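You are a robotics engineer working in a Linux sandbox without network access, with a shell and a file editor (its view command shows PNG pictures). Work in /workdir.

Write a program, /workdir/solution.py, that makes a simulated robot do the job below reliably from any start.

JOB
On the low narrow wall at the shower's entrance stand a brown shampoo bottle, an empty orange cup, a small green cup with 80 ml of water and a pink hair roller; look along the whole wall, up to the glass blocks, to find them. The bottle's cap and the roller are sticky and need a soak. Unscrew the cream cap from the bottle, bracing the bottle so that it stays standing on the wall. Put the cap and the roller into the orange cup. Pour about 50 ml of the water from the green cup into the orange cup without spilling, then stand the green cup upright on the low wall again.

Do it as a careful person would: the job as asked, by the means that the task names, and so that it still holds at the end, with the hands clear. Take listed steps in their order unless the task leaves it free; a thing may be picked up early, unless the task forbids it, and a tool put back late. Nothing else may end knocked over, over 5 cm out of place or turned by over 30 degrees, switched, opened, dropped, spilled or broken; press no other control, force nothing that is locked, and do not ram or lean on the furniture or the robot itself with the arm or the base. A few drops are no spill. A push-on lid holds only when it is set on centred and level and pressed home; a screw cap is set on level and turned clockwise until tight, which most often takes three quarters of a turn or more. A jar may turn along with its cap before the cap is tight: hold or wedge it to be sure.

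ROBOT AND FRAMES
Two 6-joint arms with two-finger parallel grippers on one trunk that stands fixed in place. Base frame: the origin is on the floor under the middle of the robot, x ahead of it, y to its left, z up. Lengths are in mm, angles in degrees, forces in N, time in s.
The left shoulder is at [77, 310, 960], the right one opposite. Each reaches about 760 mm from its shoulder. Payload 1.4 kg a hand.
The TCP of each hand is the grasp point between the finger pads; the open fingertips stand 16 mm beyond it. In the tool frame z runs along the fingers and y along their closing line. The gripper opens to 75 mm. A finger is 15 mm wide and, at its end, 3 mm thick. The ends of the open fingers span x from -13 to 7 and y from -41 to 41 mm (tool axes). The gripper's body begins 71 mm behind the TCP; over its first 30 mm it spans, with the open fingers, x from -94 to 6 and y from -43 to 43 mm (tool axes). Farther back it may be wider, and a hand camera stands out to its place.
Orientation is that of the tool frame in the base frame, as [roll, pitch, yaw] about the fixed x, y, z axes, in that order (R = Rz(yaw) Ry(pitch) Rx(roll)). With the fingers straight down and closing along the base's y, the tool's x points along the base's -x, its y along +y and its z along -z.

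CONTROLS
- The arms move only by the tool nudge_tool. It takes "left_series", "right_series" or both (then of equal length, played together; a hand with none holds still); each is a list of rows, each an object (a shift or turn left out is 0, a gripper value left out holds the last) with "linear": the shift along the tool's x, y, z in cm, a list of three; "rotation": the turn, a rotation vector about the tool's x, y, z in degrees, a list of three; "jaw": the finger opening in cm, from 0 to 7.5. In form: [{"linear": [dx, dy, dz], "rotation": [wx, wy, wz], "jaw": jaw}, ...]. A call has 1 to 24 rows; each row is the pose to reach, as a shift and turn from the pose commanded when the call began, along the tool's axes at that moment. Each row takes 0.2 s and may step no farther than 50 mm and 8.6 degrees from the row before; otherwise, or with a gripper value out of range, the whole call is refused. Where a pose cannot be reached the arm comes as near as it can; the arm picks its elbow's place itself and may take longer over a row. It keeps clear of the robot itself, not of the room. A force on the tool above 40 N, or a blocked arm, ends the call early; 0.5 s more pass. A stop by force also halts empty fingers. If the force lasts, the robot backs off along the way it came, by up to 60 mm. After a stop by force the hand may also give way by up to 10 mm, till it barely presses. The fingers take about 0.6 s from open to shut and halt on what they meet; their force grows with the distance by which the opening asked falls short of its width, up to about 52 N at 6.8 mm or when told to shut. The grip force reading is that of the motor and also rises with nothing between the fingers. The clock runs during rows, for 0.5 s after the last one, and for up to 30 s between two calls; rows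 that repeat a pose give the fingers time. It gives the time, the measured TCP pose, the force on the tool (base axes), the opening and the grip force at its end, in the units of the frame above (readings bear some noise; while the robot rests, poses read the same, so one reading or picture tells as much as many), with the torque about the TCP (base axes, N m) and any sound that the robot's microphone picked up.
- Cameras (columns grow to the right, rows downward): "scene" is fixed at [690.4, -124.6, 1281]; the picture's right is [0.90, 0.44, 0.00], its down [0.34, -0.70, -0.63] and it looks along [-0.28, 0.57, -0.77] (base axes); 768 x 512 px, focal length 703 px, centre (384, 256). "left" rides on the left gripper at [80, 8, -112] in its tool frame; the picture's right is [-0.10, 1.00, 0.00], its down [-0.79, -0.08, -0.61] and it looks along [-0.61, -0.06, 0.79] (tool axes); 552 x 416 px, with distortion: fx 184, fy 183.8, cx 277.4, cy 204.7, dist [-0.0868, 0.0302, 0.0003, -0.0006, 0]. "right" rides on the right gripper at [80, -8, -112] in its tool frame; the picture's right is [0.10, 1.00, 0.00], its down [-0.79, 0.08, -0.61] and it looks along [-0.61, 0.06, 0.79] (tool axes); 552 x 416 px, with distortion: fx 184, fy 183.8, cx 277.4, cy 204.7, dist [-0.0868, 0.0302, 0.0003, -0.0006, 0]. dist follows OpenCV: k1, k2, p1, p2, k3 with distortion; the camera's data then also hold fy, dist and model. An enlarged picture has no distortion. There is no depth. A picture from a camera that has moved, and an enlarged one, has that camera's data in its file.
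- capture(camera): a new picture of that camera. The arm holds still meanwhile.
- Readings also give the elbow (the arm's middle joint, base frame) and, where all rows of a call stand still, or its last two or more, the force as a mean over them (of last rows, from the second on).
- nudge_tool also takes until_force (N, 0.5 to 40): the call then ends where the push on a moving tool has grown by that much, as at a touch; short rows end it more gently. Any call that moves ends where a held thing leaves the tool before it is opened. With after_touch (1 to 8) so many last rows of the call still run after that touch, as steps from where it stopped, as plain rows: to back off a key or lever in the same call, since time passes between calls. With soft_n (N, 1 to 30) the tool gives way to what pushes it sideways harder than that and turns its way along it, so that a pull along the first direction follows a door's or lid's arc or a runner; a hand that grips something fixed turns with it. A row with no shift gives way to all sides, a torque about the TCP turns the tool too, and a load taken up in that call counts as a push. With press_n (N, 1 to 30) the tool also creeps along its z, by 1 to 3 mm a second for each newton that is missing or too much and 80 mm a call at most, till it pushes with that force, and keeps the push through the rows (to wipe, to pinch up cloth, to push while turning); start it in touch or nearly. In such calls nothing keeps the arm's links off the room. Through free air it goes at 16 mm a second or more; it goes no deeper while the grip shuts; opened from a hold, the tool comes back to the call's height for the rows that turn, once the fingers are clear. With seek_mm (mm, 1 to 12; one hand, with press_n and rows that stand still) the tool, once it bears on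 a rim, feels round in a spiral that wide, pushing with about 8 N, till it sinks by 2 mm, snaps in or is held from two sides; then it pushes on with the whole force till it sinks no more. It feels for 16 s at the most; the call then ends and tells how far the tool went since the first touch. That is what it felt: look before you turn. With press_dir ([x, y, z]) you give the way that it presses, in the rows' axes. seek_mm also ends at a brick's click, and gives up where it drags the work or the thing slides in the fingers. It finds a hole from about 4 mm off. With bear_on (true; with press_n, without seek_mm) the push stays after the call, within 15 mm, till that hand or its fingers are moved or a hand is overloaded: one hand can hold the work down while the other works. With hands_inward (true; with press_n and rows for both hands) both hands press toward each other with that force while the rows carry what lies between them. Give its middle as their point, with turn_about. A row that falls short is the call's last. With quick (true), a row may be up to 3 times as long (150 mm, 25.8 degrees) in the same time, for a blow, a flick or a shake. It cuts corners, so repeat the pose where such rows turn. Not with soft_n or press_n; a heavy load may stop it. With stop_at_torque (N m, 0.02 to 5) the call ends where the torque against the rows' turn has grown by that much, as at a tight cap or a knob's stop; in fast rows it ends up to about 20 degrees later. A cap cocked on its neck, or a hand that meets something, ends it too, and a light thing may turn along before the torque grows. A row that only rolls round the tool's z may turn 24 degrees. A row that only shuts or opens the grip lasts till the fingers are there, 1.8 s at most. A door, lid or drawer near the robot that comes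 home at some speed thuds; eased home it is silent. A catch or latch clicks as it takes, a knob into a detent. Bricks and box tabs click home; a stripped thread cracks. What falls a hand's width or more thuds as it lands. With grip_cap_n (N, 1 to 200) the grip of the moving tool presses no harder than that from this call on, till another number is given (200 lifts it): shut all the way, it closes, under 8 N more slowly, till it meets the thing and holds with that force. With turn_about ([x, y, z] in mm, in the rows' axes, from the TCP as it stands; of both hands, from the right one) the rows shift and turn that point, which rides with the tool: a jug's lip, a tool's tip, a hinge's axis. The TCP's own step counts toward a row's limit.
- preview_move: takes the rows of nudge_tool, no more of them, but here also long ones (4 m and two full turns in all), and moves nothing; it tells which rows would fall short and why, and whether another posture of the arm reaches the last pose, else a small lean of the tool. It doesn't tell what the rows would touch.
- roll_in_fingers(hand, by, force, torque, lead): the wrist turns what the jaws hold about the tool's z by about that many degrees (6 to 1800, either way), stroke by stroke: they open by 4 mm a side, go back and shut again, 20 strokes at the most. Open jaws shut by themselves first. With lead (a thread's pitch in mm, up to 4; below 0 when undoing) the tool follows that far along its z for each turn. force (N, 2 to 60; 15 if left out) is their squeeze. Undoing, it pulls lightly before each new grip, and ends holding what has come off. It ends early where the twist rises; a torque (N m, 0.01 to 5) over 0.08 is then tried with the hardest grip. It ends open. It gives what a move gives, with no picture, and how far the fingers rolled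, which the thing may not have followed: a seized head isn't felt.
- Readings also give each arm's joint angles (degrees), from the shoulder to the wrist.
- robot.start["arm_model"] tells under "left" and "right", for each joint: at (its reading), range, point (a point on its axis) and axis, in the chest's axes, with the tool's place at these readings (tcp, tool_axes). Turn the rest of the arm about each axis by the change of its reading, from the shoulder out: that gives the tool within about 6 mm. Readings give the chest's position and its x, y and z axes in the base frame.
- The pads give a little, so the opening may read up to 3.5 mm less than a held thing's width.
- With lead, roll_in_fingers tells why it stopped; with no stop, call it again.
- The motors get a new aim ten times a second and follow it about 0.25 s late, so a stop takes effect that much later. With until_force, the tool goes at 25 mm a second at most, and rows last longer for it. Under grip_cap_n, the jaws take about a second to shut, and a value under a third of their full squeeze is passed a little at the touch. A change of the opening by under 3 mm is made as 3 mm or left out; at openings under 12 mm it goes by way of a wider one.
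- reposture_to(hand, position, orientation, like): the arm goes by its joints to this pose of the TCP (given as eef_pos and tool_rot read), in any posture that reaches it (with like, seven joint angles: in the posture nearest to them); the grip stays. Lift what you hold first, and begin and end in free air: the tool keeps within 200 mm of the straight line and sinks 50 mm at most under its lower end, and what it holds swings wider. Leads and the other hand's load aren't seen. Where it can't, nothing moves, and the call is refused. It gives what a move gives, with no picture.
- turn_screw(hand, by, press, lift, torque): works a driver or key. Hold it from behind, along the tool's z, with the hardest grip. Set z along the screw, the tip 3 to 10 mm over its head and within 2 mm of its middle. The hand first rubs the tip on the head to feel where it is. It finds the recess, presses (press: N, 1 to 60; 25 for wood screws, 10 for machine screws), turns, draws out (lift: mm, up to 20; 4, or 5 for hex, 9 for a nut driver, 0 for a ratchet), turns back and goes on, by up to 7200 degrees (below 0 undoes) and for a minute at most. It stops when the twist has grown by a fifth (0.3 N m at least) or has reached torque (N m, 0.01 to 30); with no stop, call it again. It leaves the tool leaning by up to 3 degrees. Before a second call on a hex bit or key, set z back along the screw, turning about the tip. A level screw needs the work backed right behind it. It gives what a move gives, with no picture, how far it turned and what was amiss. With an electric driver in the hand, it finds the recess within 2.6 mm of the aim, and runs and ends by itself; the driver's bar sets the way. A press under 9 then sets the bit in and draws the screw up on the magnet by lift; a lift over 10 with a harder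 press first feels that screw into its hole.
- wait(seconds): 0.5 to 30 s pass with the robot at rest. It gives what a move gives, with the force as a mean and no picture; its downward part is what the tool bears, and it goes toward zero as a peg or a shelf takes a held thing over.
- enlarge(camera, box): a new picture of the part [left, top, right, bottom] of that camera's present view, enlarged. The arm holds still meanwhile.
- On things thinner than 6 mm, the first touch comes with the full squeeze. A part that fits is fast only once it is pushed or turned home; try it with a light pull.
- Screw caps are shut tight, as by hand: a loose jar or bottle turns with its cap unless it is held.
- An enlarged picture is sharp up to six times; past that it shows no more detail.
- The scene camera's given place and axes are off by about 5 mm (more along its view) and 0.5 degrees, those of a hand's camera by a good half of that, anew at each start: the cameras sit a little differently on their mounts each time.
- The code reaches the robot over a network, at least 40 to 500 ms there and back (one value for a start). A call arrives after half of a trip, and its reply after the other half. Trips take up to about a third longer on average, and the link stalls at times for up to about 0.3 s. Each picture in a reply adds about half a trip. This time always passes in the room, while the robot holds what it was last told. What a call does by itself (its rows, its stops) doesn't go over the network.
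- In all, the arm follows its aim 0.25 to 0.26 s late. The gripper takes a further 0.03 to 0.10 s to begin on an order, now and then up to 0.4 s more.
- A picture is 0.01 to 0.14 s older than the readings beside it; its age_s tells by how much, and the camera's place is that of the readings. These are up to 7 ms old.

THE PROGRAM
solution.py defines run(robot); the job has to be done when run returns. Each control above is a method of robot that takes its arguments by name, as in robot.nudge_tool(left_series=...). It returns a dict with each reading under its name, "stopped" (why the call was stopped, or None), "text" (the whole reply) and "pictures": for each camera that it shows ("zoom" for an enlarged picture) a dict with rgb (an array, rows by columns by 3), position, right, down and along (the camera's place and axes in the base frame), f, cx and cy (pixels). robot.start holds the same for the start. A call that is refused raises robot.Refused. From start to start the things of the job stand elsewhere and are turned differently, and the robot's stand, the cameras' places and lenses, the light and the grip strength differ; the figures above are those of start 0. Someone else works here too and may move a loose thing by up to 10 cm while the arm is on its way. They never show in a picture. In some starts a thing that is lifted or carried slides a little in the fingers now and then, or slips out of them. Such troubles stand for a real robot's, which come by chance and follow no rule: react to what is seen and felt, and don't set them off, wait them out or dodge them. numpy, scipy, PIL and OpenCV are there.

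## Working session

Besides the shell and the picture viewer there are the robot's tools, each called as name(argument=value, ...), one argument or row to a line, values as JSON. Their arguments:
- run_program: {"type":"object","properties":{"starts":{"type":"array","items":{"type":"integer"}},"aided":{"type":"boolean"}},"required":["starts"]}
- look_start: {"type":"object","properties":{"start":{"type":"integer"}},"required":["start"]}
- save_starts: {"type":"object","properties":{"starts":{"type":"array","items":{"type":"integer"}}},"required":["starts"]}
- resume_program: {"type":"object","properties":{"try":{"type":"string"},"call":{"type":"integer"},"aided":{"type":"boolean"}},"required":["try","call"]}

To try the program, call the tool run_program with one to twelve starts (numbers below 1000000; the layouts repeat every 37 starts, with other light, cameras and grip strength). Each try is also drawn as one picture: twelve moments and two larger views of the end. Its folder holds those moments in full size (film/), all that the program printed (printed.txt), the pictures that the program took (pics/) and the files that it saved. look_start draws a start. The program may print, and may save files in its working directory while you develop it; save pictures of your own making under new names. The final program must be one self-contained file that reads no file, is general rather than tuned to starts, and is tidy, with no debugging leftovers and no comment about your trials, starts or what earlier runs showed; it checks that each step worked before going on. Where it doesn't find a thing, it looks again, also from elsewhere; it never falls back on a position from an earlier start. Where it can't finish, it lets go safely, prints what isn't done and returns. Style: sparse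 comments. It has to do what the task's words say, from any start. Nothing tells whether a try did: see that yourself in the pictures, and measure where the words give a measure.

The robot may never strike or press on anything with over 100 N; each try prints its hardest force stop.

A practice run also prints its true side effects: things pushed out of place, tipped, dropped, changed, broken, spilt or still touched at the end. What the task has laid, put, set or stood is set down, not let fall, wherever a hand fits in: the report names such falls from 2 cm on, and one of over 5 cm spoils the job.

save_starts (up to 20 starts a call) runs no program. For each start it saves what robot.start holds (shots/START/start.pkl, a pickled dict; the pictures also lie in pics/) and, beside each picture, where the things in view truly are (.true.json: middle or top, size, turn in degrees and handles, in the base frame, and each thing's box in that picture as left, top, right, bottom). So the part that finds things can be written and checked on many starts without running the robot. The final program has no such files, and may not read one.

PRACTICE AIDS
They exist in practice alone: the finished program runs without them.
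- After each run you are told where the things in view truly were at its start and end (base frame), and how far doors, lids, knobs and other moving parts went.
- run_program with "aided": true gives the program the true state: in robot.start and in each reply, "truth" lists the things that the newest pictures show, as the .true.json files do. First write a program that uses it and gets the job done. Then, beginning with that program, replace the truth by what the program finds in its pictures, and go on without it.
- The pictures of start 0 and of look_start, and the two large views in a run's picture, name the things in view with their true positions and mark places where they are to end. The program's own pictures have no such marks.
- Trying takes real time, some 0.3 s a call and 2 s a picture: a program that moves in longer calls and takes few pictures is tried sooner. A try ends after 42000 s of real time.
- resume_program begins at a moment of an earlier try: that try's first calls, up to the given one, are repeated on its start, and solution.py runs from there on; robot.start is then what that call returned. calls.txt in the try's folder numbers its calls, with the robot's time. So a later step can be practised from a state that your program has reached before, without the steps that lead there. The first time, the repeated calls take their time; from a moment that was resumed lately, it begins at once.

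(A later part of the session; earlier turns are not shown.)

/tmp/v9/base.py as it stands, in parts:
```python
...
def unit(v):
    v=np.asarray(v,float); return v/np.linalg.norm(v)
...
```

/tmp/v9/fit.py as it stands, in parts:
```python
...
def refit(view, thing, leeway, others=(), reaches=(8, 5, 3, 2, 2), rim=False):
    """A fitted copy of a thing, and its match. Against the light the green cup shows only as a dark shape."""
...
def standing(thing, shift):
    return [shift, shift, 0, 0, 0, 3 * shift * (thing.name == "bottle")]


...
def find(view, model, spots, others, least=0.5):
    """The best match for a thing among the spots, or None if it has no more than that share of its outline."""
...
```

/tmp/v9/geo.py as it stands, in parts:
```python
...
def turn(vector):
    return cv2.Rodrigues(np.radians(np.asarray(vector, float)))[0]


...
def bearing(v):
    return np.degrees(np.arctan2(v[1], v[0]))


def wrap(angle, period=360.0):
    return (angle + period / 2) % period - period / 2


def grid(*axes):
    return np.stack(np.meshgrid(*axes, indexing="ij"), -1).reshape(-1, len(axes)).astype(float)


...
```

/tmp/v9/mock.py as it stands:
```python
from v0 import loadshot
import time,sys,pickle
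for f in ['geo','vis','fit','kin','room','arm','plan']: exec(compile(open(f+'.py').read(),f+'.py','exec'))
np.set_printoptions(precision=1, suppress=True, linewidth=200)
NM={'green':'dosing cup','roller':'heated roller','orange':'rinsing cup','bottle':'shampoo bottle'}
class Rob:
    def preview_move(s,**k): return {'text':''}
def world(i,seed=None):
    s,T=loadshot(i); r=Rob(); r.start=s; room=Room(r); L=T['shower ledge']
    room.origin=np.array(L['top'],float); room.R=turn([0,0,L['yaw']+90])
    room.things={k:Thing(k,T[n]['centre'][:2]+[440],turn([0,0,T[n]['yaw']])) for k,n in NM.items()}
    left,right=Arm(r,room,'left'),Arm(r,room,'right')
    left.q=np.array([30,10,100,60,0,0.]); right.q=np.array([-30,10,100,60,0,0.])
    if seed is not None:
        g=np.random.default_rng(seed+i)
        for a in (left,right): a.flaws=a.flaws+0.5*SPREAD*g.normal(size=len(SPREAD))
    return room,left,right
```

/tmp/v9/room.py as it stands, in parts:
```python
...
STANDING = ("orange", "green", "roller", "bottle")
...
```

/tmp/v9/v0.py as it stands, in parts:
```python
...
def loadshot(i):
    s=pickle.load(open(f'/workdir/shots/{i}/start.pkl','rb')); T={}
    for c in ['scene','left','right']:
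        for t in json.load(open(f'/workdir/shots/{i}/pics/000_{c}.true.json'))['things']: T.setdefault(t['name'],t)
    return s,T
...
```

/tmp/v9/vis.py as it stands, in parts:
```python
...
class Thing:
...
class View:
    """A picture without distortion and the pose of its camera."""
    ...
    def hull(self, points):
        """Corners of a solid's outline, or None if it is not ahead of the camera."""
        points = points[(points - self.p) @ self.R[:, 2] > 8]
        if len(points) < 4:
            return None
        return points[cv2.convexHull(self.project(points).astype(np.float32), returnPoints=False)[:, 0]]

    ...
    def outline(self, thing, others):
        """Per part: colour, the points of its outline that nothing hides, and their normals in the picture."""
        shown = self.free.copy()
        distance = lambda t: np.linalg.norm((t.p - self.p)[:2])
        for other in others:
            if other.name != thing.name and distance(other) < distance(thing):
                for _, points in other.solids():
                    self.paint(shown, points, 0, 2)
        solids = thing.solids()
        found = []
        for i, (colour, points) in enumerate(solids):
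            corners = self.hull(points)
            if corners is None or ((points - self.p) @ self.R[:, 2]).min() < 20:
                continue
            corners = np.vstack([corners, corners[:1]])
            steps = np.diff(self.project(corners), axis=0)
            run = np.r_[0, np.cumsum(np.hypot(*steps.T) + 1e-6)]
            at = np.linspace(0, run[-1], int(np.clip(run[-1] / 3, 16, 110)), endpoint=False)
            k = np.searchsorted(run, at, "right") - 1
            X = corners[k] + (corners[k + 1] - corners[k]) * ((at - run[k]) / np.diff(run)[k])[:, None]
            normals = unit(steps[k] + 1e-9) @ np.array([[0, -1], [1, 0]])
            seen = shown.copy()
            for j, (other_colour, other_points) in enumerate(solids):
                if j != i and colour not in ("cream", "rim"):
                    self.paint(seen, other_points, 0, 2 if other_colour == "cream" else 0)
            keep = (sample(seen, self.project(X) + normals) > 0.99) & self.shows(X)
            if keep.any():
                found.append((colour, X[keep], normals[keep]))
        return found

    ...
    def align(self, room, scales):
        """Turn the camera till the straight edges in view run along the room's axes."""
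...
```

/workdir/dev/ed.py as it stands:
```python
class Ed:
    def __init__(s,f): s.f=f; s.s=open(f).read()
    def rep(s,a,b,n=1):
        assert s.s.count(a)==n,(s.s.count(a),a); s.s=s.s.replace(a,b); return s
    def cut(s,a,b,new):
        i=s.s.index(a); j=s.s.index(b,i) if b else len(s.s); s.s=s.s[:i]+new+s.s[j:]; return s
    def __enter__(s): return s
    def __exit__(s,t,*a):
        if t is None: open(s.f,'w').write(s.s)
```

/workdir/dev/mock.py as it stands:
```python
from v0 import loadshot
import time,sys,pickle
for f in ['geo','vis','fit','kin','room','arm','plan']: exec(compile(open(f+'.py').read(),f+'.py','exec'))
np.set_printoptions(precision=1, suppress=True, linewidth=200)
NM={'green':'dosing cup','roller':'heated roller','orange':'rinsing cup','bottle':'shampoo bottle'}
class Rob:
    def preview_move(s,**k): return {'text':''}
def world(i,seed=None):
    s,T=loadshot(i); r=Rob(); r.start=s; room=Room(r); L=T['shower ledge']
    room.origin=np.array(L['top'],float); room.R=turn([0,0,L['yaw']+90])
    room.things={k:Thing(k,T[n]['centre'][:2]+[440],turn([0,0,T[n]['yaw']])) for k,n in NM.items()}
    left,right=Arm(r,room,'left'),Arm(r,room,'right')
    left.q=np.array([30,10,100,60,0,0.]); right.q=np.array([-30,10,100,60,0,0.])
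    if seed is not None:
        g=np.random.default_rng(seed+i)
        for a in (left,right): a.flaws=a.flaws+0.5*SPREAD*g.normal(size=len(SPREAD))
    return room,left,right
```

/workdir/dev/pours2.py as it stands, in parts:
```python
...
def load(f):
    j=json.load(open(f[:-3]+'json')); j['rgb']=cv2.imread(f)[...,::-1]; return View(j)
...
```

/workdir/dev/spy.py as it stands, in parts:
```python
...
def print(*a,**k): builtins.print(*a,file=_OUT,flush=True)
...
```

```bash
cd /workdir/dev; cat > t_find2.py <<'EOF'
from mock import *
import os
rows=[]
for i in sorted(map(int,os.listdir('../shots'))):
    s,T=loadshot(i); v=View(s['pictures']['scene'])
    v.align(turn([0,0,T['shower ledge']['yaw']]),(1,.6,.4,.3))
    spots=grid(np.arange(200,780,6),np.arange(-400,650,6),[440]); F={}
    for k in STANDING:
        th=find(v,Thing(k,[0,0,0]),spots,list(F.values()))
        if th: F[k]=th
    if 'bottle' not in F: print(i,'no bottle'); continue
    E={k:t.p[:2]-T[NM[k]]['centre'][:2] for k,t in F.items()}; b=F['bottle']
    m=refit(v,b,standing(b,2),F.values(),(2,))[1]
    rows.append([*(E['bottle']-np.median([e for k,e in E.items() if k!='bottle'],0)),wrap(bearing(b.R[:,0])-T[NM['bottle']]['yaw'],180),m.share*100,m.hits])
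rows=np.array(rows); print(len(rows),'mean',np.nanmean(rows,0),'sd',np.nanstd(rows,0),'min',np.nanmin(rows,0),'max',np.nanmax(rows,0))
EOF
export OMP_NUM_THREADS=1; python3 t_find2.py > /tmp/f0.txt 2>&1 & sleep 5
python3 - <<'EOF'
from ed import Ed
with Ed('vis.py') as e:
    e.rep('''        for i, (colour, points) in enumerate(solids):
            corners = self.hull(points)
''','''        for i, (colour, points) in enumerate(solids):
            # From above, the foot of the bottle's cap is lost in shade, and the rim of its top is plain.
            if i and thing.name == "bottle" and unit(self.p - points.mean(0)) @ thing.R[:, 2] > 0.64:
                points = points[32:]
            corners = self.hull(points)
''')
EOF
python3 t_find2.py > /tmp/f1.txt 2>&1; wait; cat /tmp/f0.txt /tmp/f1.txt
```

```text
33 no bottle
119 mean [-0.3  0.2 -0.1 89.4 94.2] sd [ 0.6  1.8  8.3 10.7 20.4] min [ -2.1  -6.1 -18.4  55.3  47. ] max [  1.9   6.5  78.6 100.  134. ]
33 no bottle
119 mean [-0.1  0.1  0.9 87.9 89.3] sd [ 1.2  2.   9.9 11.4 20.9] min [ -2.1  -7.1 -18.5  55.3  45. ] max [ 10.8   6.5  78.6 100.  134. ]
```

```bash
cd /workdir/dev; python3 - <<'EOF'
from ed import Ed
with Ed('vis.py') as e:
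    e.rep('''            # From above, the foot of the bottle's cap is lost in shade, and the rim of its top is plain.
            if i and thing.name == "bottle" and unit(self.p - points.mean(0)) @ thing.R[:, 2] > 0.64:
                points = points[32:]
''','''            # From close above, the foot of the bottle's cap is lost in shade, but the rim of its top is plain.
            eye = (self.p - points.mean(0)) @ thing.R
            if thing.name == "bottle" and colour == "cream" and 0.8 * np.hypot(*eye[:2]) < eye[2] < 330:
                points = points[32:]
''')
EOF
export OMP_NUM_THREADS=1; python3 t_cap5.py /tmp/a.png | cut -c1-150; diff old/v10/vis.py vis.py
```

```text
102  | 5.3  1.5 38  | 6.0  1.7 44  | 6.0  1.8 42  | 6.9  1.8 30  | 7.1  1.3 28  | 7.1  1.1 30  | 7.1  1.6 32  | 6.9  1.3 26  | 7.0  1.2 27  | 6.5  1.0
107  |-3.9  1.6 38  |-4.1  1.0 41  |-3.5 -0.2 38  |-3.9  1.2 31  |-3.5 -0.1 26  |-3.7  2.9 27  |-3.6  3.5 19! |-3.6 -0.3 26  |-4.2 -0.1 27 
 74  |-2.9  0.1 38  |-3.0 -0.8 42  |-2.6  1.9 38  |-2.0  2.3 30  |-1.5  1.0 30  |-1.4  1.1 31  |-1.8  1.3 29 
 86  | 1.9  1.5 43  | 1.6  1.6 49  | 2.1  1.7 48  | 2.8  1.7 38  | 2.8  1.8 36  | 2.8  1.9 35  | 2.8 -0.7 33 
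 88  | 0.6  0.2 43  |-0.5  0.9 48  |-1.0 -0.3 40  |-1.5 -0.1 25  |-1.7  1.6 16! |-2.2 -0.1 22  |-2.4 -0.6 30 
 90  | 0.8  0.5 39  | 0.4 -0.1 38  |-0.0 -0.2 36  |-0.0  4.5 22  |-0.3  2.2 19  |-0.4  2.1 20  |-0.1  0.9 23 
 91  | 2.6  0.9 40  | 3.0 -0.2 44  | 3.6  1.9 43  | 3.6  2.5 33  | 3.3  2.0 30  | 2.9  2.7 35 
 92  | 4.4 -0.0 37  | 4.1 -0.4 39  | 4.4 -0.2 38  | 4.5  2.5 39  | 4.2  3.4 26  | 3.7  0.4 28  | 3.7 -0.1 29 
 94  |-0.1  0.5 34  |-0.7 -0.3 34  |-0.2 -0.5 38  |-0.2  3.0 37  | 0.1 -0.5 34  |-0.0 -0.7 33  |-0.3 -0.1 29 
205  |-1.0  1.0 36  |-0.8  0.6 37  |-0.3 -0.1 37  | 0.4  1.3 27  | 0.2  2.8 34  |-0.2  2.3 35  |-0.4 -0.5 32 
227  |-0.8  1.3 43  |-1.2  1.8 44  | 0.1  1.6 43  | 0.9  1.9 31  | 0.6  2.0 29  | 0.1  2.0 30  |-0.2  1.6 29 
231  | 5.1 -0.6 45  | 4.2 -0.3 49  | 2.9 -0.8 43  | 3.3  0.6 38  | 3.6 -0.8 35  | 3.5 -0.8 29  | 3.3 -0.8 37  | 2.7 -0.9 35 
236  | 3.8 -0.5 34  | 4.4 -0.4 40  | 4.1  1.1 33  | 3.1 -0.0 31  | 2.9  0.6 28  | 2.4  0.8 30  | 2.1  1.0 28 
244  | 4.0  2.0 46  | 3.8  1.8 45  | 3.6  1.9 42  | 4.6  0.8 29  | 4.8  0.9 30  | 4.3  0.8 27  | 3.7  1.1 27 
251  | 5.3 -0.4 36  | 4.0 -0.5 36  | 4.0  1.5 41  | 4.5  1.8 34  | 4.3  1.1 28  | 4.1  1.9 31  | 3.6  1.3 30 
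255  |-2.8  0.8 42  |-3.4  1.3 44  |-3.9 -0.3 45  |-3.7  0.9 34  |-4.0  0.9 28  |-5.5  1.6 28 
256  | 1.9  1.8 49  | 2.2  1.4 55  | 2.3  1.8 45  | 3.1  1.8 35  | 3.0  1.8 41  | 2.8 -0.5 36  | 2.6  1.8 35 
259  |-0.2  2.3 32  | 0.6  2.0 42  | 1.4  2.3 37  | 2.0  2.5 35  | 2.2  1.4 29  | 1.7  1.3 30 
262  | 2.6  0.3 39  | 1.6 -1.0 50  | 2.1 -0.6 50  | 2.1 -1.0 32  | 2.4 -0.8 33  | 2.4 -0.8 34  | 1.9 -0.7 34 
265  | 1.7 -0.7 34  |-0.1 -0.9 42  | 0.1 -0.5 36  | 1.6 -0.6 33  | 1.5  1.7 28  | 1.1  1.6 31  | 0.7  1.3 30  | 0.4  1.6 32 
267  | 2.7 -0.0 40  | 2.3  1.7 47  | 2.8  1.9 46  | 4.0  1.9 42  | 4.1  1.9 39  | 3.7  1.9 41 
270  | 2.8  0.1 54  | 2.7 -1.1 52  | 2.2 -1.0 50  | 1.9  0.2 37  | 2.4 -0.8 36  | 2.6  0.4 38  | 2.6  0.4 36 
278  | 3.4 -0.7 43  | 3.1 -0.7 43  | 3.5 -0.7 40  | 3.9 -0.9 29  | 4.0 -0.1 26  | 3.9 -0.7 23  | 3.5 -0.3 26  | 3.2 -0.1 28 
287  | 4.9  1.1 41  | 5.4  1.7 47  | 6.7  1.5 42  | 7.6  1.9 33  | 7.6  1.8 30  | 7.6  0.6 29 
290  | 4.2  1.8 53  | 4.6  1.7 54  | 3.6  0.2 47  | 3.7  0.7 41  | 4.1  0.7 32  | 4.1 -0.6 34  | 3.9  0.4 30 
295  | 6.4  0.5 48  | 5.5  1.3 46  | 4.8  1.6 44  | 5.7 -0.7 34  | 5.5  0.9 35  | 4.5  0.8 36  | 4.3  0.9 34  | 3.7  0.4 35 
276  | 2.6  2.2 46  | 2.5  1.8 48  | 3.1  2.1 50  | 3.1  2.5 38  | 3.0  2.6 36  | 2.5 -0.5 34 
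282  |-1.0  1.7 50  |-1.3  1.8 52  |-0.6  1.6 49  | 0.4 -0.0 34  |-0.1  0.8 26  |-0.5 -0.0 25 
301  | 1.6  2.2 43  | 1.1  2.3 43  | 2.1  2.5 40  | 2.0  2.7 31  | 2.0  2.8 31  | 1.4  2.8 34  | 1.0  2.7 32 
302  | 3.8 -0.5 34  | 5.5  0.2 32  | 2.6 -0.8 41  | 2.4 -0.0 30  | 2.3  1.3 27  | 2.3  0.6 29 
303  | 1.9  2.0 39  | 1.4  2.0 44  | 1.0  1.6 46  | 2.0  1.8 34  | 2.1  2.1 31  | 2.2  1.9 31  | 1.8  1.8 32 
304  | 1.2  0.8 44  | 1.4  1.4 51  | 2.3  1.8 51  | 3.0  1.4 47  | 3.3  1.8 41  | 3.3  1.7 41 
305  | 4.7  1.8 54  | 4.7  2.0 49  | 3.3  2.1 48  | 3.3  1.4 36  | 3.4  1.4 31  | 3.4 -0.7 32  | 3.4  1.1 31 
306  | 2.1  0.2 49  | 0.9  1.8 45  | 1.6  1.6 44  | 2.1  2.0 37  | 2.5  1.7 38  | 2.5  1.9 35  | 2.1  1.8 38 
307  | 2.0  1.4 48  | 1.9  0.5 49  | 1.5  0.8 43  | 2.5  1.9 36  | 2.6  1.7 27  | 2.4  0.9 30  | 2.2  1.6 33 
308  | 2.6  1.8 54  | 2.3  1.5 50  | 2.2  1.2 51  | 3.2  1.9 35  | 3.7  1.8 33  | 3.6  1.9 36  | 3.4  2.0 36 
310  | 0.6 -0.2 45  | 0.6 -0.1 39  | 0.5 -0.2 41  | 1.6 -0.5 30  | 1.7  1.4 29  | 1.3  1.5 29  | 1.0  0.5 27 
0 jump rms 4.80 max 8.4 left rms 1.64 max 2.4 sound 1.00 dz 2.0 +- 2.4
1 jump rms 1.43 max 2.7 left rms 1.64 max 2.3 sound 1.00 dz 1.8 +- 2.5
2 jump rms 1.40 max 3.0 left rms 1.66 max 2.6 sound 1.00 dz 1.8 +- 2.3
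3 jump rms 1.30 max 2.5 left rms 2.07 max 4.6 sound 1.00 dz 2.3 +- 2.4
4 jump rms 0.79 max 2.4 left rms 1.88 max 3.6 sound 0.98 dz 2.2 +- 2.6
162a163,166
>             # From close above, the foot of the bottle's cap is lost in shade, but the rim of its top is plain.
>             eye = (self.p - points.mean(0)) @ thing.R
>             if thing.name == "bottle" and colour == "cream" and 0.8 * np.hypot(*eye[:2]) < eye[2] < 330:
>                 points = points[32:]
```

View /tmp/a.png

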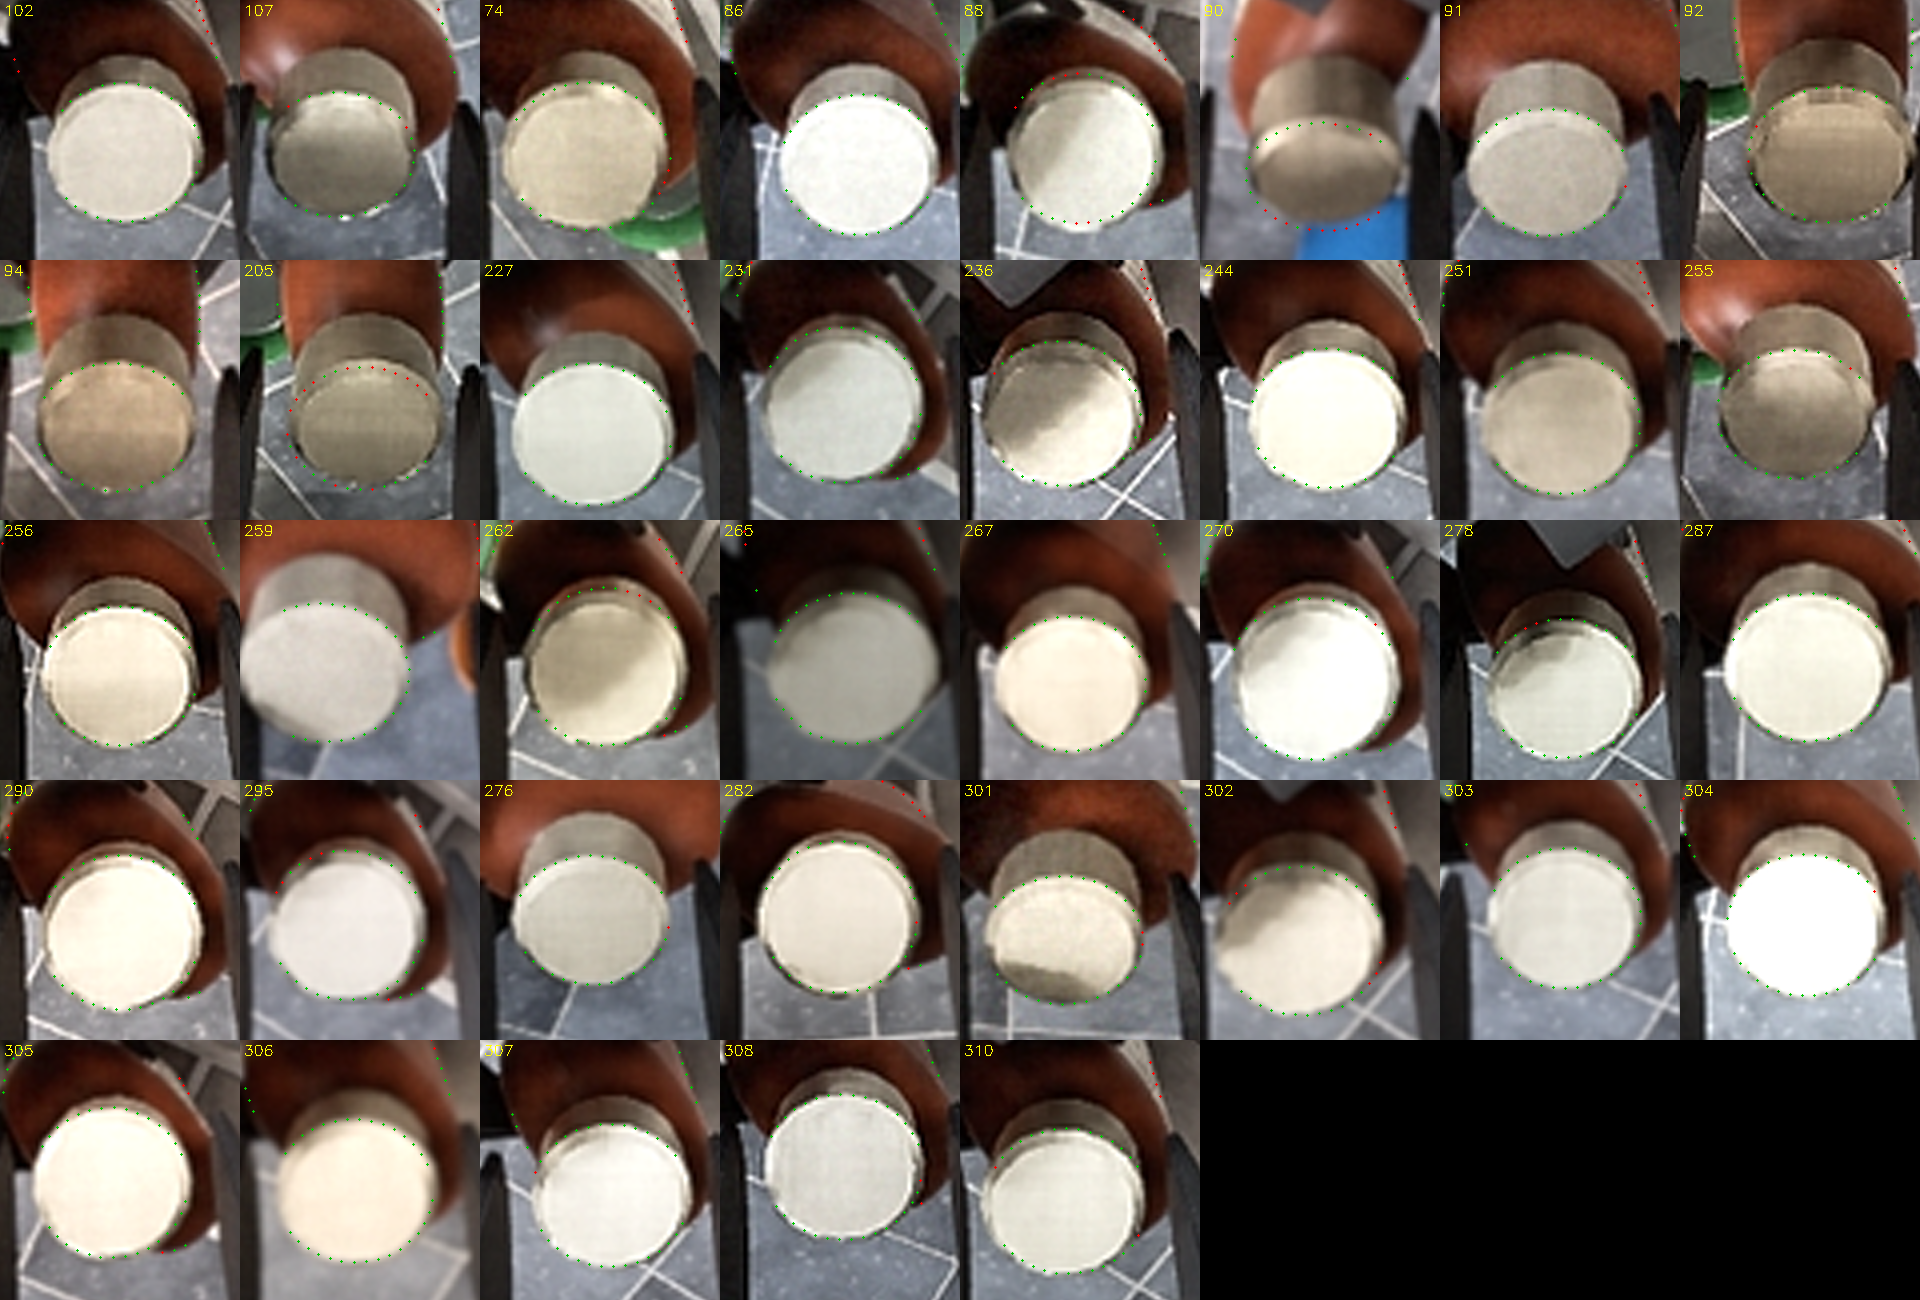

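```bash
cd /workdir/dev; sed -n 200,416p plan.py; cat pours.py; ls ../runs/067_start307/film; cat ../runs/067_start30[3-9]/printed.txt
```

```text
    p, R = brace_pose(bottle, *choices.T)
    with without(holder.room, "bottle"), alone(holder):
        marks = rate(holder, [backed(p, R, back, STEEPEN) for back in (0, 25, 55)], 62)
    q = holder.solve(p, R)
    marks[holder.ease(q + holder.give(PRESS, q)) < 1.5] = -1
    order = np.argsort(np.arange(len(marks)) // len(headings) / 2 - np.minimum(marks, 10))
    for k in order[marks[order] > least][:4]:
        placed = bottle.moved(bottle.p, wrap(choices[k, 0] - bearing(bottle.R[:, 0]), 180))
        with supposing(holder, q=holder.solve(p[k], R[k]), opening=40), among(holder.room, placed):
            if plan_stroke(turner, placed, 3 + least / 2)[0] >= 35 + 5 * least:
                return tuple(choices[k])
    return None


def plan_opening(room, homes, enough):
    """The shifts, as few and short as may be, that let both hands at the bottle; then the holder and its stance."""
    bottle, choices = room.things["bottle"], []
    for holder, turner in room.arms, room.arms[::-1]:
        heading = bearing(bottle.p - holder.chain.base)
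        heading += wrap(bearing(bottle.R[:, 0]) - heading, 180)
        for offsets in [0], [-3, 3], [-6, 6]:
            stance = plan_brace(holder, turner, bottle, heading + np.array(offsets), enough)
            if stance:
                return [], holder, stance
        for u in range(-200, 200, 12):
            offset = (room.spot(u, 10) - holder.chain.base)[:2]
            if not 400 < np.linalg.norm(offset) < 690:
                continue
            site = bottle.moved(room.spot(u, 10), wrap(bearing(offset) - bearing(bottle.R[:, 0]), 180))
            for gap, before, between in itertools.product((GAP, 35, 60, 95), range(4), (GAP, 25, 60)):
                goals = make_room(room, site, (gap, GAP), before, between)
                if goals is not None:
                    choices.append((effort(room, homes, goals + [site]), goals + [site], u, holder, turner))

    def plan(goals, holder, turner, least):
        headings = bearing(goals[-1].p - holder.chain.base) + np.arange(-25, 26, 5)
        with among(room, *goals):
            stance = plan_brace(holder, turner, goals[-1], headings, max(least, 2))
        shifts = stance and plan_shifts(room, goals, [wrap(stance[0] - bearing(bottle.R[:, 0]), 180)], least)
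        return shifts and (shifts, holder, stance)

    @functools.cache
    def suits(u, *terms):
        with supposing(room, things={"bottle": bottle}):
            return plan([bottle.moved(room.spot(u, 10))], *terms)

    found = next(filter(None, (suits(u, *arms, least) and plan(goals, *arms, least)
                               for least, goals, u, *arms in cheapest_first(choices))), None)
    cramped = not found or found[0][-1].mark < 0 and room.along(bottle) > 190
    retreat = cramped and plan_retreat(room, homes)
    if not (found or retreat):
        raise Trouble("there is no place where both hands get at the bottle")
    return (retreat, None, None) if retreat else found


def plan_retreat(room, homes):
    """Shifts that draw the bottle toward the wall's middle, from where it may be taken with another grasp."""
    bottle, choices = room.things["bottle"], []
    for way in 40, 70, 100:
        site = bottle.moved(room.spot(room.along(bottle) - way * np.sign(room.along(bottle))))
        goals = make_room(room, site, (35, 35))
        if goals is not None:
            choices.append((effort(room, homes, goals + [site]) + abs(way - 70) / 40, goals + [site]))
    for least, goals in cheapest_first(choices):
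        shifts = plan_shifts(room, goals, (0, -20, 20), least)
        if shifts:
            return shifts
    return []


def plan_return(room, homes, name):
    """Shifts that bring a thing back, as near to its old place and bearing as the hand gets with ease."""
    thing, (u, v, _), choices = room.things[name], room.local(homes[name].p), []
    yaw = wrap(bearing(homes[name].R[:, 0]) - bearing(thing.R[:, 0]))
    before = sum(room.along(other) < u for other in room.things.values() if other is not thing)
    for short, off in itertools.product((0, -15, 15, -26, 26, 35), (0, -10, 10, -19, 19) if name == "bottle" else [0]):
        site = thing.moved(room.spot(u - short, np.clip(v, -6, 6)), yaw + off)
        for goals in make_room(room, site, (GAP, GAP)), make_room(room, site, (GAP, GAP), before):
            if goals is not None and not astray(site, homes[name]):
                goals.append(site)
                choices.append((effort(room, homes, goals) + abs(short) / 30 + abs(off) / 15, goals, yaw + off))
    for least, goals, yaw in cheapest_first(choices):
        shifts = plan_shifts(room, goals, [yaw], least)
        if shifts:
            return shifts
    return []


def plan_access(room, homes, name, plan):
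    """Shifts that take a thing's neighbours far enough off for the plan to be made, and that plan."""
    options = (make_room(room, room.things[name], gaps) for gaps in itertools.product((0, 30, 50, 75), (0, 45, 65, 90)))
    for least, goals in cheapest_first([(effort(room, homes, goals), goals) for goals in options if goals is not None]):
        with among(room, *goals):
            found = plan(least)
        shifts = plan_shifts(room, goals, None, least) if found else None
        if shifts is not None:
            return shifts, found
    raise Trouble(f"no hand gets from the {name} to the orange cup")


def plan_dip(arm, floor, leans):
    """Marks and tool poses that bring the held thing as near to that floor in the orange cup as the fingers fit."""
    cup, opening, heights = arm.room.things["orange"], arm.opening + 6, np.arange(150, 50, -2.0)
    held, plans = surface(arm.held), []
    points = np.vstack([hand_points(round(opening)), held])
    for lean in leans:
        pitch = np.degrees(np.arctan2(-arm.held.R[2, 2], -arm.held.R[0, 2])) + lean
        R, choices = aim(0, pitch), []
        lowest = heights + (held @ R[2]).min()
        for aside in 0, -3, -6:
            gaps = cup.distance(cup.p + heights[:, None, None] * UP + [aside, 0, 0] + points @ R.T).min(1)
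            k = max(np.argmin(np.r_[(gaps > 2.5) & (lowest > floor), False]) - 1, 0)
            choices.append((lowest[k] - aside / 4, aside, heights[k], max(112 - lowest[k], 40)))
        fall, aside, height, rise = min(choices)
        p, R = cup.p + height * UP + aside * aim(HEADINGS, 0)[..., 2], aim(HEADINGS, pitch)
        with without(arm.room, cup.name), alone(arm):
            marks = rate(arm, [(p + k * rise * UP, R) for k in (0, 0.5, 1)], opening)
        worth = np.minimum(marks, 10) - (fall - floor) / 4 - abs(lean) / 1.5
        plans += [(worth[k], p[k], R[k], rise) for k in np.flatnonzero(marks > 0)]
    return plans


def water(level, tilt=0.0):
    """Millilitres in the green cup under a level that, with the cup tilted, meets its lowest side at that height."""
    z = np.arange(3.5, 60, 0.25)
    radius = 21.6 + 0.085 * z
    reach = 21.6 + 0.085 * level - (level - z) / np.tan(np.radians(tilt + 1e-6))
    angle = 2 * np.arccos(np.clip(reach / radius, -1, 1))
    return np.sum(radius ** 2 * (angle - np.sin(angle))) / 8000


def tilt_to_keep(volume):
    return next((tilt for tilt in np.arange(0, 76, 0.25) if water(60, tilt) <= volume), 76.0)


def pour_tilts(first, last):
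    """Row by row, a brisk tip past the last tilt and back; a slow stream would run down the cup's outside."""
    peak = last + OVERSHOOT
    down = np.r_[np.arange(first + 6, peak - 15, 7), peak + np.arange(-12, 1, 2)]
    down = np.minimum(down, first + 7 * np.arange(1, len(down) + 1))
    return np.r_[down, np.arange(down[-1] - 6, first, -7), first]


def leaning_back(top, toward):
    """How squarely, from -1 to 1, a roller with its top that far off the cup's axis leans against the stream's way."""
    return -unit(top) @ toward if top.any() else 0


def stream_offset(top, toward):
    """How far beyond and left of the cup's middle to pour: into the gap behind the roller, or else into its hole."""
    left = top @ np.cross(UP, toward)
    return (15, -left / 2) if leaning_back(top, toward) > 0.5 else (max(1.4 * top @ toward, 0), left)


def pour_poses(held, room, R, toward, tilts):
    """Tool poses that tip the held cup from upright (R) with its lip just over the orange cup's rim."""
    lip = held.p + 60 * held.R[:, 2] + 29.9 * toward @ R
    beyond, left = stream_offset(room.roller_top, toward)
    inset = np.interp(tilts, (0, 27, 45, 70), (-8, 17 + beyond, 24 + beyond, 28 + beyond))
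    slope = np.radians(tilts + 5)
    rise = np.maximum((inset * np.cos(slope) + 5) / np.sin(slope), np.interp(tilts, (0, 60), (20, 4)))
    turns = Rotation.from_rotvec(tilts[:, None] * np.cross(UP, toward), degrees=True).as_matrix() @ R
    mouth = room.things["orange"].p + 95 * UP + left * np.cross(UP, toward)
    return mouth + np.minimum(rise, 68)[:, None] * UP + (inset - 34)[:, None] * toward - turns @ lip, turns


def nearest_grasp(marks, heading, least):
    marks = np.where(marks > least, np.minimum(marks, 12) - np.abs(wrap(HEADINGS - heading)) / 40, -99)
    return marks.max(), HEADINGS[marks.argmax()]


def plan_pour(room, tilt, least):
    """The grasp on the green cup, the heading for pouring, and 0 to tip the cup ahead or 180 to tip it back."""
    green, choices = room.things["green"], []
    tilts = np.linspace(0, tilt + OVERSHOOT + 2, 7)
    for arm, (grip, _, drawback), pitch in itertools.product(room.arms, grips(green, False), PITCHES):
        first = rate_grasps(green, arm, grip, HEADINGS, pitch)
        for way in (0, 180) if first.max() > least else ():
            with without(room, "green"), holding(green, arm, grip, 0, pitch), alone(arm):
                poses = [pour_poses(arm.held, room, aim(heading, pitch), aim(heading + way, 0)[:, 2], tilts)
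                         for heading in HEADINGS]
                marks = rate(arm, zip(*(np.swapaxes(part, 0, 1) for part in zip(*poses))), None, orange=10)
            for k in np.flatnonzero(marks > least):
                mark, heading = nearest_grasp(first, HEADINGS[k], least)
                behind = ramp(leaning_back(room.roller_top, aim(HEADINGS[k] + way, 0)[:, 2]), 0.5, 0.9)
                mark += min(marks[k], 12) + 10 * behind - drawback
                choices.append((mark, Grasp(arm, grip, heading, pitch), HEADINGS[k], way))
    return max(choices, key=lambda choice: choice[0])[1:] if choices else None


def plan_drop(room, name, floor, least):
    """A grasp on a thing with which it can be lowered into the orange cup, or None."""
    thing, grip, choices = room.things[name], GRIPS[name], []
    for arm, pitch in itertools.product(room.arms, grip.pitches):
        first = rate_grasps(thing, arm, grip, HEADINGS, pitch)
        if first.max() > least:
            with without(room, name), holding(thing, arm, grip, 0, pitch):
                dips = plan_dip(arm, floor, [0])
            for dip, _, R, _ in dips:
                mark, heading = nearest_grasp(first, bearing(R[:, 1]) - 90, least)
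                choices.append((mark + dip, Grasp(arm, grip, heading, pitch)))
    return max(choices, key=lambda choice: choice[0])[1] if choices else None


def plan_stand(arm, near, R, opening):
    """Marks, feet and tool axes for standing the held thing on a free part of the wall, if may be near that place."""
    u, yaws = grid(np.arange(-220, 201, 10), np.arange(-180, 180, 15)).T
    feet = arm.room.spot(u, -3)
    R = Rotation.from_rotvec(yaws[:, None] * UP, degrees=True).as_matrix() @ arm.upright_at(near, R)[1]
    p = feet - R @ arm.held.p
    with alone(arm):
        marks = rate(arm, [(p + height * UP, R) for height in (HOVER, 25)], None, wall=10)
        with supposing(arm, held=None):
            way_out, low = [backed(p, R, back) for back in (0, 25, 55)], max(24 + WALL_HEIGHT - p[0, 2], 0)
            marks = np.minimum(marks, rate(arm, way_out, opening, wall=low))
    worth = np.minimum(marks, 10) - np.linalg.norm(feet - near, axis=1) / 15 - np.abs(yaws) / 40
    return worth[marks > 0], feet[marks > 0], R[marks > 0]
import sys,glob,json
for f in ['geo','vis','fit','kin','room','arm','plan']: exec(compile(open(f+'.py').read(),f+'.py','exec'))
def load(f):
    j=json.load(open(f[:-3]+'json')); j['rgb']=cv2.imread(f)[...,::-1]; return View(j)
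rows=[]
for d in sorted(glob.glob(f'/workdir/runs/{sys.argv[1]}_*')):
    eye=np.array(json.load(open(d+'/pics/000_scene.json'))['position']); out=[]; ims=[]
    for f in sorted(glob.glob(d+'/pics/*zoom.png')):
        j=json.load(open(f[:-3]+'json'))
        if np.linalg.norm(j['position']-eye)<1 and j['f']>3500:
            v=load(f); h,w=v.free.shape; r=v.R@v.rays(np.array([[w/2,h/2]]))[0]; p=v.p+r*(470-v.p[2])/r[2]-30*UP
            c=Thing('green',p); c,m=refit(v,c,standing(c,10),(),(12,8,5,3,2,1,1)); l=waterline(v,c)
            out.append(round(water(l),1) if l else None); ims.append(cv2.resize(cv2.imread(f)[:,w//2-h//2:w//2+h//2],(180,180)))
    print(d[-12:],out,len(out)>1 and out[0] and out[-1] and round(out[0]-out[-1],1))
    if ims: rows.append(np.vstack([ims[0],ims[-1]]))
cv2.imwrite('/tmp/p.png',np.hstack(rows))
ends=[cv2.resize(cv2.imread(f)[600:,20:620],(450,300)) for f in sorted(glob.glob(f'/workdir/runs/{sys.argv[1]}_*/film.png'))]
ends+=[0*ends[0]]*(-len(ends)%4)
cv2.imwrite('/tmp/q.png',np.vstack([np.hstack(ends[i:i+4]) for i in range(0,len(ends),4)]))
00_0s.png
01_25s.png
02_71s.png
03_106s.png
04_153s.png
05_213s.png
06_298s.png
07_412s.png
08_574s.png
09_673s.png
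10_787s.png
11_876s.png
Done.
Done.
Done.
Done.
Trouble: moved: roller
Done.
Done.
Blocked: something holds the left arm back
Done.
```

```bash
cd /workdir/dev; python3 pours.py 067
```

```text
067_start276 [np.float64(62.6), np.float64(12.0)] 50.6
067_start282 [np.float64(62.1), np.float64(12.0)] 50.1
067_start301 [np.float64(63.1), np.float64(14.0)] 49.1
067_start302 [] False
067_start303 [np.float64(63.6), None] None
067_start304 [np.float64(60.2), np.float64(9.6)] 50.6
067_start305 [np.float64(61.1), np.float64(10.8)] 50.3
067_start306 [np.float64(62.1), np.float64(10.4)] 51.7
067_start307 [np.float64(63.1), None] None
067_start308 [np.float64(63.1), None] None
067_start309 [np.float64(62.1), np.float64(8.1)] 54.0
067_start310 [np.float64(60.6), np.float64(8.8)] 51.8
```

```bash
cd /workdir/runs/067_start307; python3 - <<'EOF'
import cv2,glob,json,numpy as np
fs=sorted(glob.glob('pics/*zoom.png'))[-20:]
ims=[]
for f in fs:
    im=cv2.imread(f); j=json.load(open(f[:-3]+'json'))
    if j['f']<300: im=im[90:300,137:417]
    im=cv2.resize(im,(384,288)); cv2.putText(im,f[5:8],(3,15),0,0.5,(0,255,255)); ims.append(im)
cv2.imwrite('/tmp/a.png',np.vstack([np.hstack(ims[i:i+5]) for i in range(0,20,5)]))
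EOF
```

```text
(no output)
```

View /tmp/a.png

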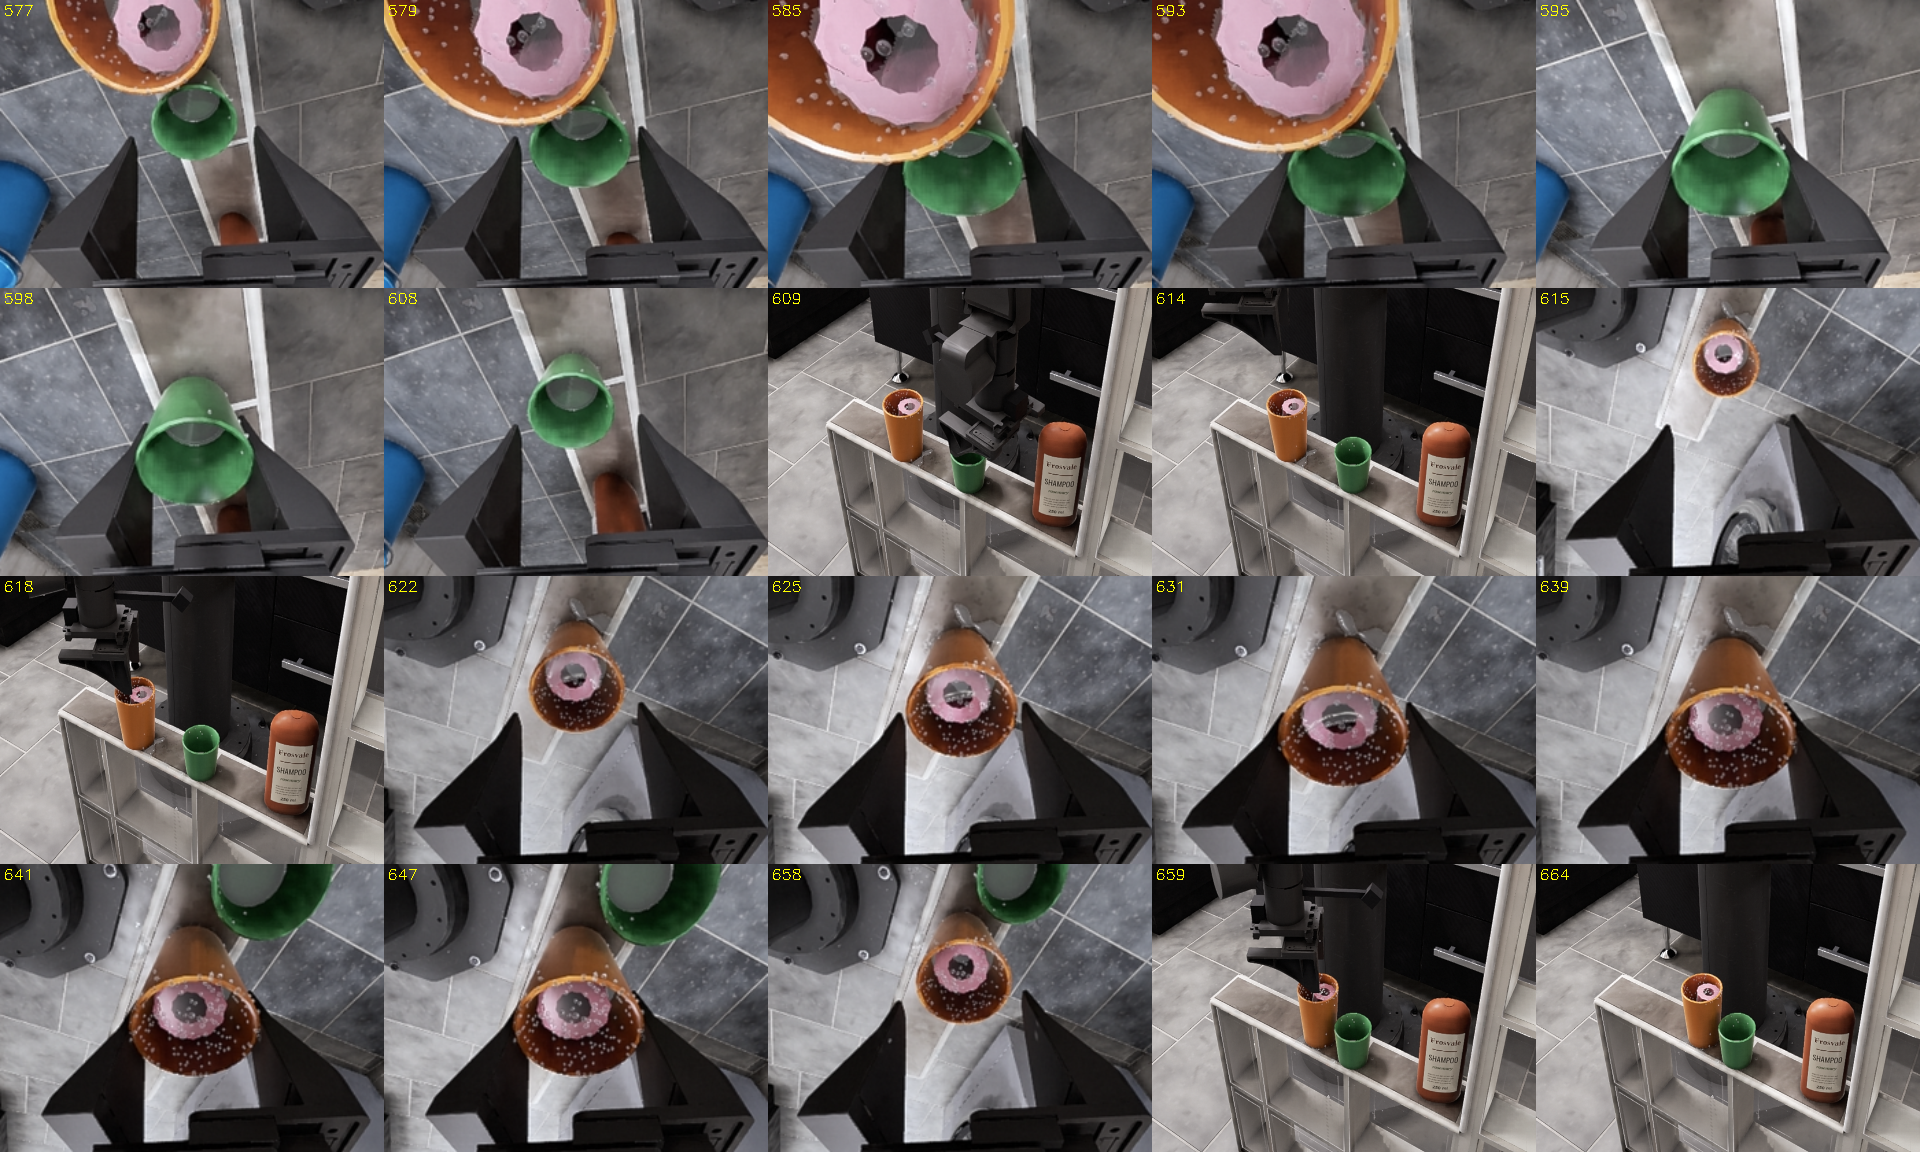

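View /tmp/q.png

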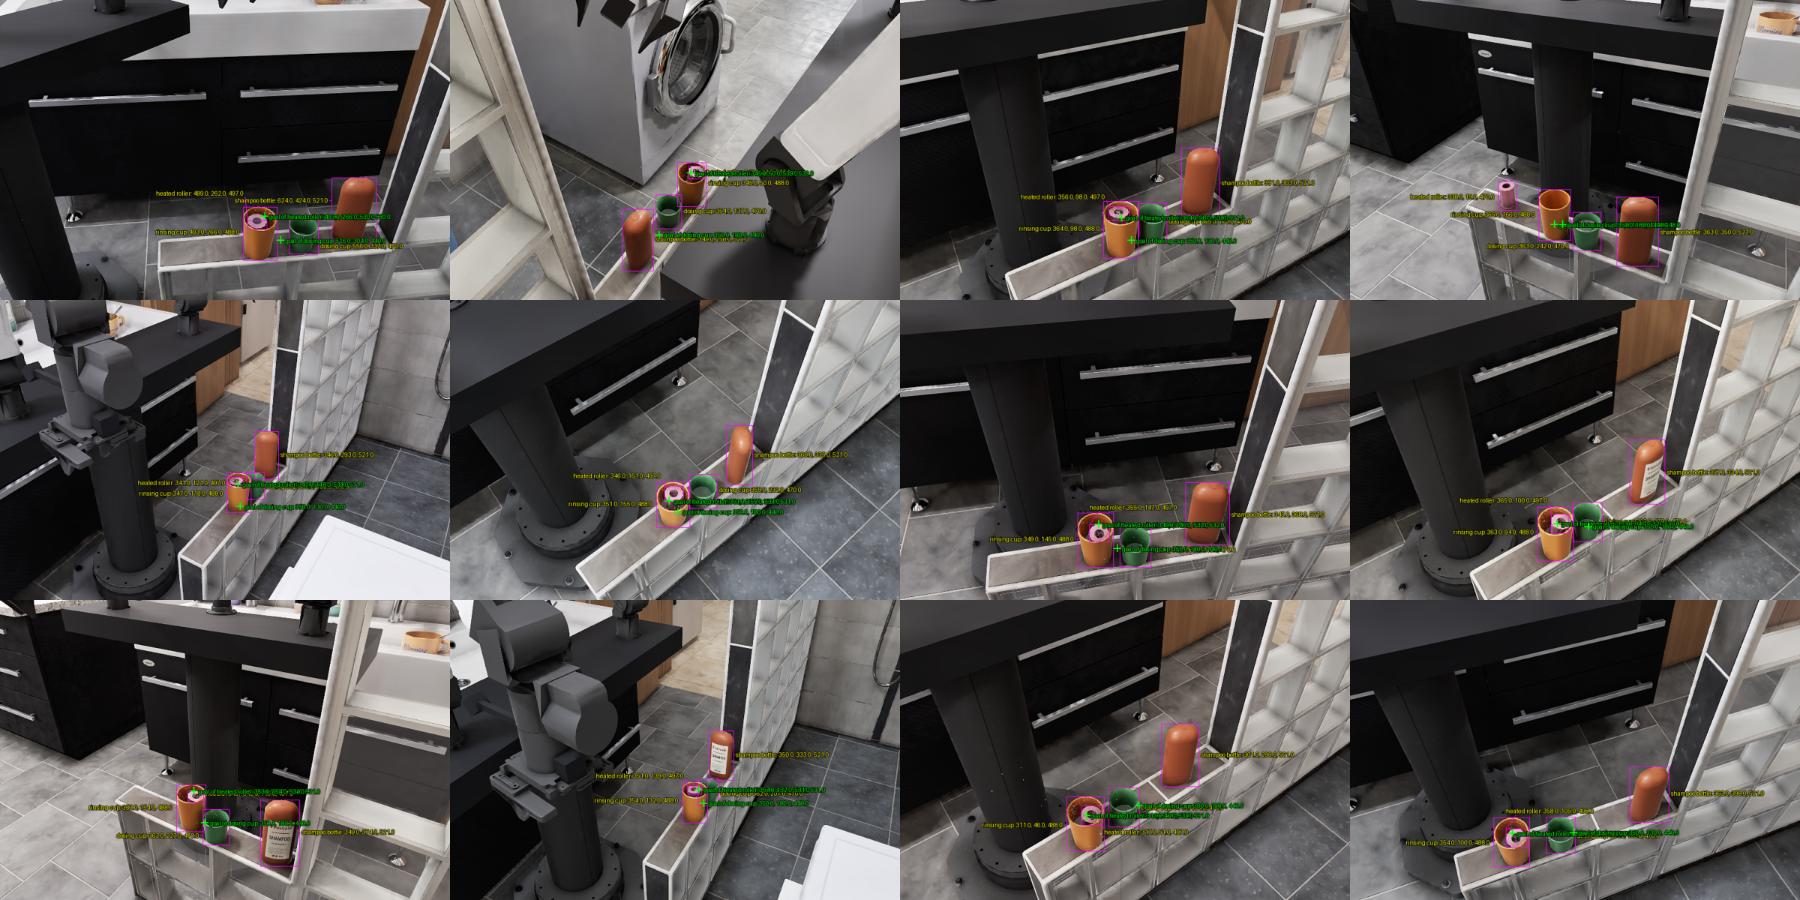

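```bash
cd /workdir/dev; ./mk.sh; mkdir -p old/v11; cp geo.py vis.py fit.py kin.py room.py arm.py plan.py job.py ../solution.py old/v11/; diff old/v10/solution.py ../solution.py; awk 'length>120' ../solution.py
```

```text
245a246,249
>             # From close above, the foot of the bottle's cap is lost in shade, but the rim of its top is plain.
>             eye = (self.p - points.mean(0)) @ thing.R
>             if thing.name == "bottle" and colour == "cream" and 0.8 * np.hypot(*eye[:2]) < eye[2] < 330:
>                 points = points[32:]
```

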